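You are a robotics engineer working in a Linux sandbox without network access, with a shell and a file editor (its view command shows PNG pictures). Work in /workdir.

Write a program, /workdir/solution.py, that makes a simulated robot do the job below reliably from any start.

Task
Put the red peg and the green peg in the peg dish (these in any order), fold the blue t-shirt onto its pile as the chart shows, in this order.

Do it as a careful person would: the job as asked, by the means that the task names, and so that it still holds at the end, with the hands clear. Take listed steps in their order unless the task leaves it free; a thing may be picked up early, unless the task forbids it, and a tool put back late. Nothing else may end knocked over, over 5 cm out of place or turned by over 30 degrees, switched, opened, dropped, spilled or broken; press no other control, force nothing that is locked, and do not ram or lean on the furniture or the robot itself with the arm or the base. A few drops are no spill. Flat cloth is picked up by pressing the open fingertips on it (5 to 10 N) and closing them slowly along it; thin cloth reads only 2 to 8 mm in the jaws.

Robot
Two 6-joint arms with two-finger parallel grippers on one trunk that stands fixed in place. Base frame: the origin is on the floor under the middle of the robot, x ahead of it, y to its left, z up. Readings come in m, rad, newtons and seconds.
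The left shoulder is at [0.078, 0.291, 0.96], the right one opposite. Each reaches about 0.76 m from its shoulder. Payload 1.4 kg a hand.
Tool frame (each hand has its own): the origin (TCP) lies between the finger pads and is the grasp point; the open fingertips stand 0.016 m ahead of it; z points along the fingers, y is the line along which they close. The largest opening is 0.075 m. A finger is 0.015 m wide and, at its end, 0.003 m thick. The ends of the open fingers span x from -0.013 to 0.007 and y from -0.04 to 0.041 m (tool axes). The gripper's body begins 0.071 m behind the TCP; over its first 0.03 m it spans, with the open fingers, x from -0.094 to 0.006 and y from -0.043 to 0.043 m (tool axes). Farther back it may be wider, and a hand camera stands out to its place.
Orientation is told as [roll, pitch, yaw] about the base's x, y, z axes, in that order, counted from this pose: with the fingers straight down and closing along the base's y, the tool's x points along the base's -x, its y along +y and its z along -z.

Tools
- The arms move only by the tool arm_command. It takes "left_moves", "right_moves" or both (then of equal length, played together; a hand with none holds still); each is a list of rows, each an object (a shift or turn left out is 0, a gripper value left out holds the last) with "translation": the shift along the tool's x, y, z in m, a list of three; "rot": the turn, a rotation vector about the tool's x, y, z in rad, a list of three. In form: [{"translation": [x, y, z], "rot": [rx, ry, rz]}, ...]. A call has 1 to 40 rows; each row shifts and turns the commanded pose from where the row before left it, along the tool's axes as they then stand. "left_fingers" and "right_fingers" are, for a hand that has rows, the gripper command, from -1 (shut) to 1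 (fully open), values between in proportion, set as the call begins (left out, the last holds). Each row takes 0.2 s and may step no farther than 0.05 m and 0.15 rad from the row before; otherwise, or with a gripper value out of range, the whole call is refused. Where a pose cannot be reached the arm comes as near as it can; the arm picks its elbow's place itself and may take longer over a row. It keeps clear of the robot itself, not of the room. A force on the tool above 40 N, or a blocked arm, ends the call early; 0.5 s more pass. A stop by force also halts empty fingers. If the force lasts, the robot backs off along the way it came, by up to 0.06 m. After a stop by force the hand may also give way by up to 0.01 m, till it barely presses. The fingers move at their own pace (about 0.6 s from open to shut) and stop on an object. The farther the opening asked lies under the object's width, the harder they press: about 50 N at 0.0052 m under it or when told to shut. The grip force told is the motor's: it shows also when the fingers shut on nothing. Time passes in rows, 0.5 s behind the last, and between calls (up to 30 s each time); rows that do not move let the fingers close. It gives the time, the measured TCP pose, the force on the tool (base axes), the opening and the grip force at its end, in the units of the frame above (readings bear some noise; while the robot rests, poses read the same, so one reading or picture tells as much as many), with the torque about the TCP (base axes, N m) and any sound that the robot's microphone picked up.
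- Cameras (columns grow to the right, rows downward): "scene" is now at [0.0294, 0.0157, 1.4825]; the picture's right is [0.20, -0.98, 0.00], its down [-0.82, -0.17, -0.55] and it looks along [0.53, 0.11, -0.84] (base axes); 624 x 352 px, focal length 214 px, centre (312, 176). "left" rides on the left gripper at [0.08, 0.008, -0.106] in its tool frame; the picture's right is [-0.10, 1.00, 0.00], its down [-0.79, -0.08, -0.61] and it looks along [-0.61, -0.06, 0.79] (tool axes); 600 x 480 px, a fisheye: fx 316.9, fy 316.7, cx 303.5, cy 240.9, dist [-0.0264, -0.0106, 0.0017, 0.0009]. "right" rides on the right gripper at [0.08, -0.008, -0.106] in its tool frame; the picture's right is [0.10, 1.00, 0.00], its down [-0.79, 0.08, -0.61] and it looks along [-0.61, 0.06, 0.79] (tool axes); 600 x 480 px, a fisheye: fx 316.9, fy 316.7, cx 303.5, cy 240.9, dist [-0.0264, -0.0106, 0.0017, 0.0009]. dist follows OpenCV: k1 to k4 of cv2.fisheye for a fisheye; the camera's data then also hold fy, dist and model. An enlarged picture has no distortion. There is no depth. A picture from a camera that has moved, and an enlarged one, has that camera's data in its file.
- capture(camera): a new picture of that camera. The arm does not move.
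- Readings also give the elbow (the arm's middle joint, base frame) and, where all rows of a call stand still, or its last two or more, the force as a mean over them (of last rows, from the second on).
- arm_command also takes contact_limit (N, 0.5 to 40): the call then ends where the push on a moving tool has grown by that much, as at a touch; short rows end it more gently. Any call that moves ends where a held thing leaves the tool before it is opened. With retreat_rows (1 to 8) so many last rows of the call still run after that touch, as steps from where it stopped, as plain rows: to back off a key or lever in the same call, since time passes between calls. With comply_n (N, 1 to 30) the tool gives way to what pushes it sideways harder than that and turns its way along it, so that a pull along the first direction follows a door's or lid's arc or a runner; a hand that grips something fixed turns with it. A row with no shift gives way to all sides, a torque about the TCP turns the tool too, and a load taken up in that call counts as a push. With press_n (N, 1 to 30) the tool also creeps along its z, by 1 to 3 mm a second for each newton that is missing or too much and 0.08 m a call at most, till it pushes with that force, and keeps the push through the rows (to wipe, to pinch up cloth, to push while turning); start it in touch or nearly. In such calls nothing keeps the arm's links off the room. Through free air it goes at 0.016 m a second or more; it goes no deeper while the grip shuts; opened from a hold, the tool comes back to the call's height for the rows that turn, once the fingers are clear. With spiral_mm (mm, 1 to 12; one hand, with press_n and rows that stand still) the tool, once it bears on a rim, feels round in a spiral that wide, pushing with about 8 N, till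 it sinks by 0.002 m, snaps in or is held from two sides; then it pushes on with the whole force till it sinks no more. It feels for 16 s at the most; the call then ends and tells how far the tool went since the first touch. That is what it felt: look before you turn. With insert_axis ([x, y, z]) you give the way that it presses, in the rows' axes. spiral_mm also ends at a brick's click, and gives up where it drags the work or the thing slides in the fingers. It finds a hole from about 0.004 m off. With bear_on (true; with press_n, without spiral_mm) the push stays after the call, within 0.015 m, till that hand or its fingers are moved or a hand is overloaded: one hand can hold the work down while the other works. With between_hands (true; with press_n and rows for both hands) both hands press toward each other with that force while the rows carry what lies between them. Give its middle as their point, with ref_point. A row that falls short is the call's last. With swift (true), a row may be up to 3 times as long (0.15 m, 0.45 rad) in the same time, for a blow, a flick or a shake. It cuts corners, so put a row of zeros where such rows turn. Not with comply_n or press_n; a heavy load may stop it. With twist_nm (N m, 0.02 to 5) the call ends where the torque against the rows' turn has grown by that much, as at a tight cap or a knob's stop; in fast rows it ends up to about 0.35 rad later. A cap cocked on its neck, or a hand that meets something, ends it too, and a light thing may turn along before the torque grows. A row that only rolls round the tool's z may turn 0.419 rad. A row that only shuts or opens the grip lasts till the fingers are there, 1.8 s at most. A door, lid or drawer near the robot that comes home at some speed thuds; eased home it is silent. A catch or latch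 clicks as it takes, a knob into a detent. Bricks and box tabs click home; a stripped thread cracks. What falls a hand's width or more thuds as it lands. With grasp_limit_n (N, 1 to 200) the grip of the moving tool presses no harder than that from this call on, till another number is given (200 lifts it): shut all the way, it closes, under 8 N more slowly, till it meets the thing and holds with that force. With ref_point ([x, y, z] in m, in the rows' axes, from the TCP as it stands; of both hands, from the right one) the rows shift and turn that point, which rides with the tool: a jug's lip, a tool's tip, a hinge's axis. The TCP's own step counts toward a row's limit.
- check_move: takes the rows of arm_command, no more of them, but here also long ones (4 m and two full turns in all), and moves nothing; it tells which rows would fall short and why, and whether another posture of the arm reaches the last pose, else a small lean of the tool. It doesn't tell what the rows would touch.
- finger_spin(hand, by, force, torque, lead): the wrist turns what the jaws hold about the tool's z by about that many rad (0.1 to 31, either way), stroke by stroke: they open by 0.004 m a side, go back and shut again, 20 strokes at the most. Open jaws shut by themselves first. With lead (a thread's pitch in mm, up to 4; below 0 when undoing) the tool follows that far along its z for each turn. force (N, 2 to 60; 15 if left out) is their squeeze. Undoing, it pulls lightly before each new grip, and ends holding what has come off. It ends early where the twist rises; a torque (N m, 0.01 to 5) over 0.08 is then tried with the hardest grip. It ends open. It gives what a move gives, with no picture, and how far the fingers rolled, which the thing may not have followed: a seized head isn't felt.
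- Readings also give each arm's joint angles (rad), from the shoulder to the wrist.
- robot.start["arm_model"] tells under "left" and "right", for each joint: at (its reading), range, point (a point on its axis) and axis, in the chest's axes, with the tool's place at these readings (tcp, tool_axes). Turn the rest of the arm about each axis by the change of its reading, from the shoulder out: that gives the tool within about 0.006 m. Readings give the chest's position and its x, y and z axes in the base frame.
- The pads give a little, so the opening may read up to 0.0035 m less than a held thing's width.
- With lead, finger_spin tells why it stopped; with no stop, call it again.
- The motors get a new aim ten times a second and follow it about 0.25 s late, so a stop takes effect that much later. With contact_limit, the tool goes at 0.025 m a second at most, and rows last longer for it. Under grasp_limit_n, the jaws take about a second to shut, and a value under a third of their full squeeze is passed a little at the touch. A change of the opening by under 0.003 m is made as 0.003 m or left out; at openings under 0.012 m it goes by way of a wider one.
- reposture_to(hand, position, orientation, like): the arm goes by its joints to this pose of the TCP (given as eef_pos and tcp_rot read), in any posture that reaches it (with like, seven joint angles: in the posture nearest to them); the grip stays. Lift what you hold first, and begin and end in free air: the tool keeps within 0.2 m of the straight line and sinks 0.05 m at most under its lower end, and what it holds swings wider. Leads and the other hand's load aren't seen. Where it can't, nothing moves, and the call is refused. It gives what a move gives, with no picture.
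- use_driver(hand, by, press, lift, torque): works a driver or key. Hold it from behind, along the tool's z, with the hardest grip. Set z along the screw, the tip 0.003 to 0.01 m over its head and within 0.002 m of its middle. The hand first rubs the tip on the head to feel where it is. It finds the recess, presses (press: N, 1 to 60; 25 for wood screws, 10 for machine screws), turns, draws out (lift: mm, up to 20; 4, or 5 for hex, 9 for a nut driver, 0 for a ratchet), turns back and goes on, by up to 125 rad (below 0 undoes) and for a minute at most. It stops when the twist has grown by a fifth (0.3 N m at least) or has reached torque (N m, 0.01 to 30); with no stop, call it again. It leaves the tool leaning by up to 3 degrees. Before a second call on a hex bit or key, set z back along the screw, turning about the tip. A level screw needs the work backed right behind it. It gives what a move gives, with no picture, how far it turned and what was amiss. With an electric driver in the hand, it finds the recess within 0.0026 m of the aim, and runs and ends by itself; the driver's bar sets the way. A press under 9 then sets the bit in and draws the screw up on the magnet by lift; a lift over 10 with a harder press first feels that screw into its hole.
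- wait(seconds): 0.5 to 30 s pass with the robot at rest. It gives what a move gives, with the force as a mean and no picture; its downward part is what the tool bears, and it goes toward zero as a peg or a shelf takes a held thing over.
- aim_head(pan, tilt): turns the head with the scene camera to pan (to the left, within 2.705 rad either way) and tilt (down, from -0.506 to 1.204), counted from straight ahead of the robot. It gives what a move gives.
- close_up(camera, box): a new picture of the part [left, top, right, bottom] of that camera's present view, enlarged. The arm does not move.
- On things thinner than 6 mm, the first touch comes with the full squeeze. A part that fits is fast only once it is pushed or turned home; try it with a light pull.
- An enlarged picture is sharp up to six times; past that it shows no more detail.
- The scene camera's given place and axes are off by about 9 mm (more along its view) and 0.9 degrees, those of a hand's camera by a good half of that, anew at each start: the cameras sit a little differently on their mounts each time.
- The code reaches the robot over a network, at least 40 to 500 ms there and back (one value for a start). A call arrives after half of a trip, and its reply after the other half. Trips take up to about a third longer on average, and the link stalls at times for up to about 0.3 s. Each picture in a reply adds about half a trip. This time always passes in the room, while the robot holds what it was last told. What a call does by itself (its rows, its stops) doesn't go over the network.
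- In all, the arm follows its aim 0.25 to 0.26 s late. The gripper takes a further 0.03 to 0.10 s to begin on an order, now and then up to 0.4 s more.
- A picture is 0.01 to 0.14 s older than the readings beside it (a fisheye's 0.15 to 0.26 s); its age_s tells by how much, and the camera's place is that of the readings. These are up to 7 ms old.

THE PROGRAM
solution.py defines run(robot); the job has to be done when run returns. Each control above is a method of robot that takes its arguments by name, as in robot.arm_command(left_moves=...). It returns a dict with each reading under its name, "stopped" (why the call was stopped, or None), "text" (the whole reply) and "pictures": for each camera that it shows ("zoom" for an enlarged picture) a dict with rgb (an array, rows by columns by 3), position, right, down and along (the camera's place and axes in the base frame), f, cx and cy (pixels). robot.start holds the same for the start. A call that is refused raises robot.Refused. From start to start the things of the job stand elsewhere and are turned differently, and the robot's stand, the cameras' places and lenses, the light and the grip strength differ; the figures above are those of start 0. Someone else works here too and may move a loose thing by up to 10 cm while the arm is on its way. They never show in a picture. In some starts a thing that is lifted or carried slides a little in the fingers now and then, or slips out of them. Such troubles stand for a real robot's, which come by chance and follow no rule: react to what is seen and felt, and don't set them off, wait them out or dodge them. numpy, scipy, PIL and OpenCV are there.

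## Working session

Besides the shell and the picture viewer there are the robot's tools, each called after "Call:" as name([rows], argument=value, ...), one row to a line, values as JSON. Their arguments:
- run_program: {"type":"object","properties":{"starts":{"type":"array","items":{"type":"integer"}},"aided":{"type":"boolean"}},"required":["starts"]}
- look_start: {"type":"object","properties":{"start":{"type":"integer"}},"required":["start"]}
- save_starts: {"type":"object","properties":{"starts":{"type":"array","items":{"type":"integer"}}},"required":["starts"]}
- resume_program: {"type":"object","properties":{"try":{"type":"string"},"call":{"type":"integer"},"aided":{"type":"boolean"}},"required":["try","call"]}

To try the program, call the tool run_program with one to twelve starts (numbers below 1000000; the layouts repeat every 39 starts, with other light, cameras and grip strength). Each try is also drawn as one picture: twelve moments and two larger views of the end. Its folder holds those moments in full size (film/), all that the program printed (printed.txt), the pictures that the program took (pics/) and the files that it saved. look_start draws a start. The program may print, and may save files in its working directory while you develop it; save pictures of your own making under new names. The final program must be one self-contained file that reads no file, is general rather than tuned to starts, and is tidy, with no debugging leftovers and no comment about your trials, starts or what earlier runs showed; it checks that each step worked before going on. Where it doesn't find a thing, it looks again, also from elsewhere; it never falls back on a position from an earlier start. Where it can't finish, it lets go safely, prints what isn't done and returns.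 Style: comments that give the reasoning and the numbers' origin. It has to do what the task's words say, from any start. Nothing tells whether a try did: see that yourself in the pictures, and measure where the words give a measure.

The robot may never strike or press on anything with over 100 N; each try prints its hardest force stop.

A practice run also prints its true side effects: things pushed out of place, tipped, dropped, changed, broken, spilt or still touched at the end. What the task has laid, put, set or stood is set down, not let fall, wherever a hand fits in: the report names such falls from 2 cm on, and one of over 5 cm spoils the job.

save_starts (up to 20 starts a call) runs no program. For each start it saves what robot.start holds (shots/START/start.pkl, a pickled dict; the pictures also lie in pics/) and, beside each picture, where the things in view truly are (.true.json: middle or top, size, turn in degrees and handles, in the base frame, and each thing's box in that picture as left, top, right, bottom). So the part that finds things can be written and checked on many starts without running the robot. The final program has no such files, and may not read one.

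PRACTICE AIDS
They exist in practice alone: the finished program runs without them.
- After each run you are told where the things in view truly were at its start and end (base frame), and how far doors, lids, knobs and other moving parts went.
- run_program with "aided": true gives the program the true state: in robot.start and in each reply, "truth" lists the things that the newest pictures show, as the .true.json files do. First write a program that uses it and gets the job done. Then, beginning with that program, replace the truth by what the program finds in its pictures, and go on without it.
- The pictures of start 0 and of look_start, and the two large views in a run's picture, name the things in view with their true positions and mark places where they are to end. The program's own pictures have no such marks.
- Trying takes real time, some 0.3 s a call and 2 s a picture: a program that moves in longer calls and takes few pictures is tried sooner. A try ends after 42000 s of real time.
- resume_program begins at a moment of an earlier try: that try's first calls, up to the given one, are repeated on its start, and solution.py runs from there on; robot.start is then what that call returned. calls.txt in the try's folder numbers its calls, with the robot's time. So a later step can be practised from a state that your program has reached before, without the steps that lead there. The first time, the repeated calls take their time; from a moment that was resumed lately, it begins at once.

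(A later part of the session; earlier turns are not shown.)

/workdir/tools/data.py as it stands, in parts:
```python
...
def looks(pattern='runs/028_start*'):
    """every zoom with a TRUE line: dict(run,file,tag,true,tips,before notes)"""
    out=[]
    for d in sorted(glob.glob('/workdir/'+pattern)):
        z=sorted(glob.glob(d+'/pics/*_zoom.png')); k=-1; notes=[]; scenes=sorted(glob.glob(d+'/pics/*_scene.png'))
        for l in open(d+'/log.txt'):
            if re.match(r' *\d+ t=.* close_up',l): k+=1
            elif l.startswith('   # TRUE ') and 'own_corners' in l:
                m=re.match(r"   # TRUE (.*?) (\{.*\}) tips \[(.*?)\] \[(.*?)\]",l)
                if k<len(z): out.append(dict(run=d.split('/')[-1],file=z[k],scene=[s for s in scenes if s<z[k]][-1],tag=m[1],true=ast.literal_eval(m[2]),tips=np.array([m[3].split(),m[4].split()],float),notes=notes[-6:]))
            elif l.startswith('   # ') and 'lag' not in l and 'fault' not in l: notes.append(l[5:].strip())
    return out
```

Call:
run_program(starts=[43,50,53,56,59,64,71,75], aided=true)

```text
start 43: the program ran to its end; ended at 258 s after 204 calls; force stops 0; side effects: none; picture: runs/030_start43/film.png
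truly, at the start (base frame, m): peg middle [0.376, 0.173, 0.748], turned 27.0 degrees; peg dish top [0.446, 0.405, 0.744], turned -170.0 degrees; peg middle [0.345, -0.433, 0.748], turned 60.0 degrees; blue t-shirt middle [0.47, -0.047, 0.766], its own corners (two of the hem, then the upper outer ends) [[0.489, -0.051, 0.741], [0.447, 0.001, 0.741], [0.42, 0.034, 0.745], [0.546, -0.11, 0.741]], the middle of its top edge [0.453, 0.067, 0.741], 24% lying open; peg dish middle [0.446, 0.405, 0.755], turned -170.0 degrees; folded blue t-shirt middle [0.541, -0.366, 0.771], turned -101.0 degrees; folded blue t-shirt middle [0.549, -0.379, 0.75], turned -104.0 degrees
truly, at the end (base frame, m): peg middle [0.422, 0.395, 0.752], turned 96.0 degrees; peg dish top [0.446, 0.405, 0.744], turned -170.0 degrees; peg middle [0.465, 0.401, 0.752], turned 95.0 degrees; blue t-shirt middle [0.545, -0.386, 0.796], its own corners (two of the hem, then the upper outer ends) [[0.613, -0.345, 0.787], [0.514, -0.48, 0.752], [0.597, -0.401, 0.785], [0.569, -0.444, 0.798]], the middle of its top edge [0.685, -0.392, 0.783], 31% lying open; peg dish middle [0.446, 0.405, 0.755], turned -170.0 degrees

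start 50: the program ran to its end; ended at 316 s after 242 calls; force stops 0; side effects: none; picture: runs/030_start50/film.png
truly, at the start (base frame, m): peg middle [0.34, 0.313, 0.748], turned -107.0 degrees; peg dish top [0.359, 0.468, 0.744], turned 2.0 degrees; peg middle [0.233, -0.201, 0.748], turned -107.0 degrees; blue t-shirt middle [0.459, 0.087, 0.766], its own corners (two of the hem, then the upper outer ends) [[0.474, 0.076, 0.741], [0.459, 0.141, 0.741], [0.45, 0.182, 0.745], [0.499, -0.003, 0.741]], the middle of its top edge [0.494, 0.197, 0.741], 24% lying open; folded blue t-shirt middle [0.411, -0.154, 0.771], turned -73.0 degrees; peg dish middle [0.359, 0.468, 0.755], turned 2.0 degrees; folded blue t-shirt middle [0.424, -0.153, 0.75], turned -76.0 degrees
truly, at the end (base frame, m): peg middle [0.36, 0.45, 0.752], turned -174.0 degrees; peg dish top [0.359, 0.47, 0.744], turned 2.0 degrees; peg middle [0.344, 0.489, 0.752], turned 14.0 degrees; blue t-shirt middle [0.411, -0.154, 0.79], its own corners (two of the hem, then the upper outer ends) [[0.452, -0.072, 0.79], [0.474, -0.245, 0.759], [0.48, -0.149, 0.783], [0.499, -0.14, 0.786]], the middle of its top edge [0.512, -0.135, 0.754], 33% lying open; peg dish middle [0.359, 0.47, 0.755], turned 2.0 degrees

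start 53: the program ran to its end; ended at 306 s after 194 calls; force stops 0; side effects: none; picture: runs/030_start53/film.png
truly, at the start (base frame, m): peg middle [0.264, 0.314, 0.748], turned 15.0 degrees; peg dish top [0.355, 0.556, 0.744], turned 93.0 degrees; peg middle [0.415, 0.012, 0.748], turned -105.0 degrees; blue t-shirt middle [0.445, 0.171, 0.766], its own corners (two of the hem, then the upper outer ends) [[0.463, 0.163, 0.741], [0.432, 0.222, 0.741], [0.412, 0.259, 0.745], [0.507, 0.094, 0.741]], the middle of its top edge [0.451, 0.285, 0.741], 24% lying open; folded blue t-shirt middle [0.361, -0.248, 0.771], turned -102.0 degrees; folded blue t-shirt middle [0.369, -0.261, 0.75], turned -105.0 degrees; peg dish middle [0.355, 0.556, 0.755], turned 93.0 degrees
truly, at the end (base frame, m): peg middle [0.38, 0.555, 0.752], turned 99.0 degrees; peg dish top [0.358, 0.556, 0.744], turned 93.0 degrees; peg middle [0.339, 0.55, 0.752], turned 94.0 degrees; blue t-shirt middle [0.362, -0.23, 0.789], its own corners (two of the hem, then the upper outer ends) [[0.43, -0.167, 0.757], [0.385, -0.357, 0.761], [0.449, -0.267, 0.784], [0.398, -0.218, 0.79]], the middle of its top edge [0.491, -0.211, 0.768], 34% lying open; peg dish middle [0.358, 0.556, 0.755], turned 93.0 degrees; folded blue t-shirt middle [0.358, -0.245, 0.771], turned -104.0 degrees; folded blue t-shirt middle [0.367, -0.252, 0.75], turned -106.0 degrees

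start 56: the program ran to its end; ended at 319 s after 232 calls; force stops 0; side effects: gw peg dish was pushed out of place; gw tee is still touched; picture: runs/030_start56/film.png
truly, at the start (base frame, m): peg middle [0.324, 0.027, 0.748], turned 57.0 degrees; peg dish top [0.48, 0.23, 0.744], turned -90.0 degrees; peg middle [0.457, -0.299, 0.748], turned -161.0 degrees; blue t-shirt middle [0.442, -0.102, 0.766], its own corners (two of the hem, then the upper outer ends) [[0.46, -0.107, 0.741], [0.423, -0.052, 0.741], [0.398, -0.017, 0.745], [0.513, -0.17, 0.741]], the middle of its top edge [0.434, 0.013, 0.741], 24% lying open; peg dish middle [0.48, 0.23, 0.755], turned -90.0 degrees; folded blue t-shirt middle [0.585, -0.517, 0.771], turned -103.0 degrees; folded blue t-shirt middle [0.592, -0.529, 0.75], turned -106.0 degrees
truly, at the end (base frame, m): peg middle [0.486, 0.404, 0.752], turned -164.0 degrees; peg dish top [0.488, 0.367, 0.744], turned -91.0 degrees; peg middle [0.504, 0.389, 0.752], turned -158.0 degrees; blue t-shirt middle [0.393, 0.037, 0.75], its own corners (two of the hem, then the upper outer ends) [[0.61, -0.096, 0.742], [0.561, 0.224, 0.742], [0.332, 0.235, 0.763], [0.3, -0.208, 0.747]], the middle of its top edge [0.314, 0.023, 0.744], 69% lying open; peg dish middle [0.488, 0.367, 0.755], turned -91.0 degrees; folding chart middle [0.853, -0.068, 0.873], turned -99.0 degrees

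start 59: the program ran to its end; ended at 320 s after 267 calls; force stops 0; side effects: none; picture: runs/030_start59/film.png
truly, at the start (base frame, m): peg middle [0.34, 0.169, 0.748], turned 128.0 degrees; peg dish top [0.357, 0.332, 0.744], turned 127.0 degrees; peg middle [0.367, -0.409, 0.748], turned -99.0 degrees; blue t-shirt middle [0.457, -0.08, 0.766], its own corners (two of the hem, then the upper outer ends) [[0.473, -0.091, 0.741], [0.453, -0.027, 0.741], [0.44, 0.013, 0.745], [0.505, -0.167, 0.741]], the middle of its top edge [0.483, 0.032, 0.741], 24% lying open; peg dish middle [0.357, 0.332, 0.755], turned 127.0 degrees; folded blue t-shirt middle [0.532, -0.43, 0.771], turned -90.0 degrees
truly, at the end (base frame, m): peg middle [0.336, 0.316, 0.752], turned 132.0 degrees; peg dish top [0.354, 0.329, 0.744], turned 127.0 degrees; peg middle [0.361, 0.352, 0.752], turned -50.0 degrees; blue t-shirt middle [0.383, -0.024, 0.745], its own corners (two of the hem, then the upper outer ends) [[0.347, -0.22, 0.753], [0.458, -0.271, 0.744], [0.603, 0.043, 0.742], [0.428, 0.095, 0.753]], the middle of its top edge [0.377, 0.174, 0.742], 71% lying open; peg dish middle [0.354, 0.329, 0.755], turned 127.0 degrees
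Not done: the shirt onto its pile, since the shirt could not be spread out.

start 64: the program ran to its end; ended at 302 s after 187 calls; force stops 0; side effects: none; picture: runs/030_start64/film.png
truly, at the start (base frame, m): peg middle [0.303, 0.389, 0.748], turned -30.0 degrees; peg dish top [0.43, 0.43, 0.744], turned -90.0 degrees; peg middle [0.252, -0.04, 0.748], turned 113.0 degrees; blue t-shirt middle [0.444, 0.131, 0.766], its own corners (two of the hem, then the upper outer ends) [[0.461, 0.121, 0.741], [0.437, 0.184, 0.741], [0.422, 0.223, 0.745], [0.497, 0.047, 0.741]], the middle of its top edge [0.464, 0.244, 0.741], 24% lying open; peg dish middle [0.43, 0.43, 0.755], turned -90.0 degrees; folded blue t-shirt middle [0.479, -0.333, 0.771], turned -83.0 degrees
truly, at the end (base frame, m): peg middle [0.428, 0.412, 0.752], turned 0.0 degrees; peg dish top [0.43, 0.431, 0.744], turned -90.0 degrees; peg middle [0.421, 0.452, 0.752], turned -179.0 degrees; blue t-shirt middle [0.46, -0.322, 0.793], its own corners (two of the hem, then the upper outer ends) [[0.513, -0.228, 0.762], [0.527, -0.426, 0.76], [0.531, -0.296, 0.794], [0.506, -0.326, 0.787]], the middle of its top edge [0.577, -0.293, 0.783], 32% lying open; peg dish middle [0.43, 0.431, 0.755], turned -90.0 degrees; folded blue t-shirt middle [0.466, -0.329, 0.771], turned -82.0 degrees; folded blue t-shirt middle [0.477, -0.327, 0.75], turned -83.0 degrees

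start 71: the program ran to its end; ended at 37 s after 28 calls; force stops 0; side effects: none; picture: runs/030_start71/film.png
truly, at the start (base frame, m): peg middle [0.211, 0.211, 0.748], turned 130.0 degrees; peg dish top [0.38, 0.38, 0.744], turned -90.0 degrees; peg middle [0.186, 0.04, 0.748], turned -125.0 degrees; blue t-shirt middle [0.403, -0.017, 0.766], its own corners (two of the hem, then the upper outer ends) [[0.421, -0.02, 0.741], [0.376, 0.029, 0.741], [0.346, 0.059, 0.745], [0.483, -0.074, 0.741]], the middle of its top edge [0.377, 0.095, 0.741], 24% lying open; peg dish middle [0.38, 0.38, 0.755], turned -90.0 degrees; folded blue t-shirt middle [0.432, -0.347, 0.771], turned -88.0 degrees
truly, at the end (base frame, m): peg middle [0.354, 0.381, 0.752], turned -93.0 degrees; peg dish top [0.38, 0.38, 0.744], turned -90.0 degrees; peg middle [0.186, 0.04, 0.748], turned -125.0 degrees; blue t-shirt middle [0.403, -0.018, 0.765], its own corners (two of the hem, then the upper outer ends) [[0.421, -0.02, 0.741], [0.376, 0.028, 0.741], [0.346, 0.058, 0.744], [0.483, -0.074, 0.741]], the middle of its top edge [0.376, 0.098, 0.741], 24% lying open; peg dish middle [0.38, 0.38, 0.755], turned -90.0 degrees; folded blue t-shirt middle [0.432, -0.347, 0.771], turned -88.0 degrees; folded blue t-shirt middle [0.443, -0.354, 0.75], turned -91.0 degrees
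Not done: the pegs into the dish and the shirt onto its pile, since the green peg is not in sight.

start 75: the program ran to its end; ended at 350 s after 246 calls; force stops 0; side effects: gw peg dish was pushed out of place; gw tee is still touched; picture: runs/030_start75/film.png
truly, at the start (base frame, m): peg middle [0.442, 0.107, 0.748], turned 168.0 degrees; peg dish top [0.48, 0.23, 0.744], turned -90.0 degrees; peg middle [0.333, -0.322, 0.748], turned -77.0 degrees; blue t-shirt middle [0.414, -0.158, 0.766], its own corners (two of the hem, then the upper outer ends) [[0.431, -0.164, 0.741], [0.396, -0.107, 0.741], [0.374, -0.072, 0.745], [0.481, -0.23, 0.741]], the middle of its top edge [0.411, -0.043, 0.741], 24% lying open; peg dish middle [0.48, 0.23, 0.755], turned -90.0 degrees; folded blue t-shirt middle [0.414, -0.547, 0.771], turned -116.0 degrees; folded blue t-shirt middle [0.418, -0.553, 0.75], turned -119.0 degrees
truly, at the end (base frame, m): peg middle [0.468, 0.385, 0.752], turned -176.0 degrees; peg dish top [0.475, 0.36, 0.744], turned -88.0 degrees; peg middle [0.475, 0.34, 0.752], turned 7.0 degrees; blue t-shirt middle [0.393, 0.015, 0.746], its own corners (two of the hem, then the upper outer ends) [[0.489, -0.23, 0.742], [0.328, -0.136, 0.745], [0.301, 0.157, 0.771], [0.586, 0.037, 0.741]], the middle of its top edge [0.418, 0.19, 0.744], 76% lying open; peg dish middle [0.475, 0.36, 0.755], turned -88.0 degrees; folded blue t-shirt middle [0.414, -0.547, 0.771], turned -116.0 degrees; folded blue t-shirt middle [0.418, -0.553, 0.75], turned -119.0 degrees; folding chart middle [0.86, -0.288, 0.873], turned -80.0 degrees
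```

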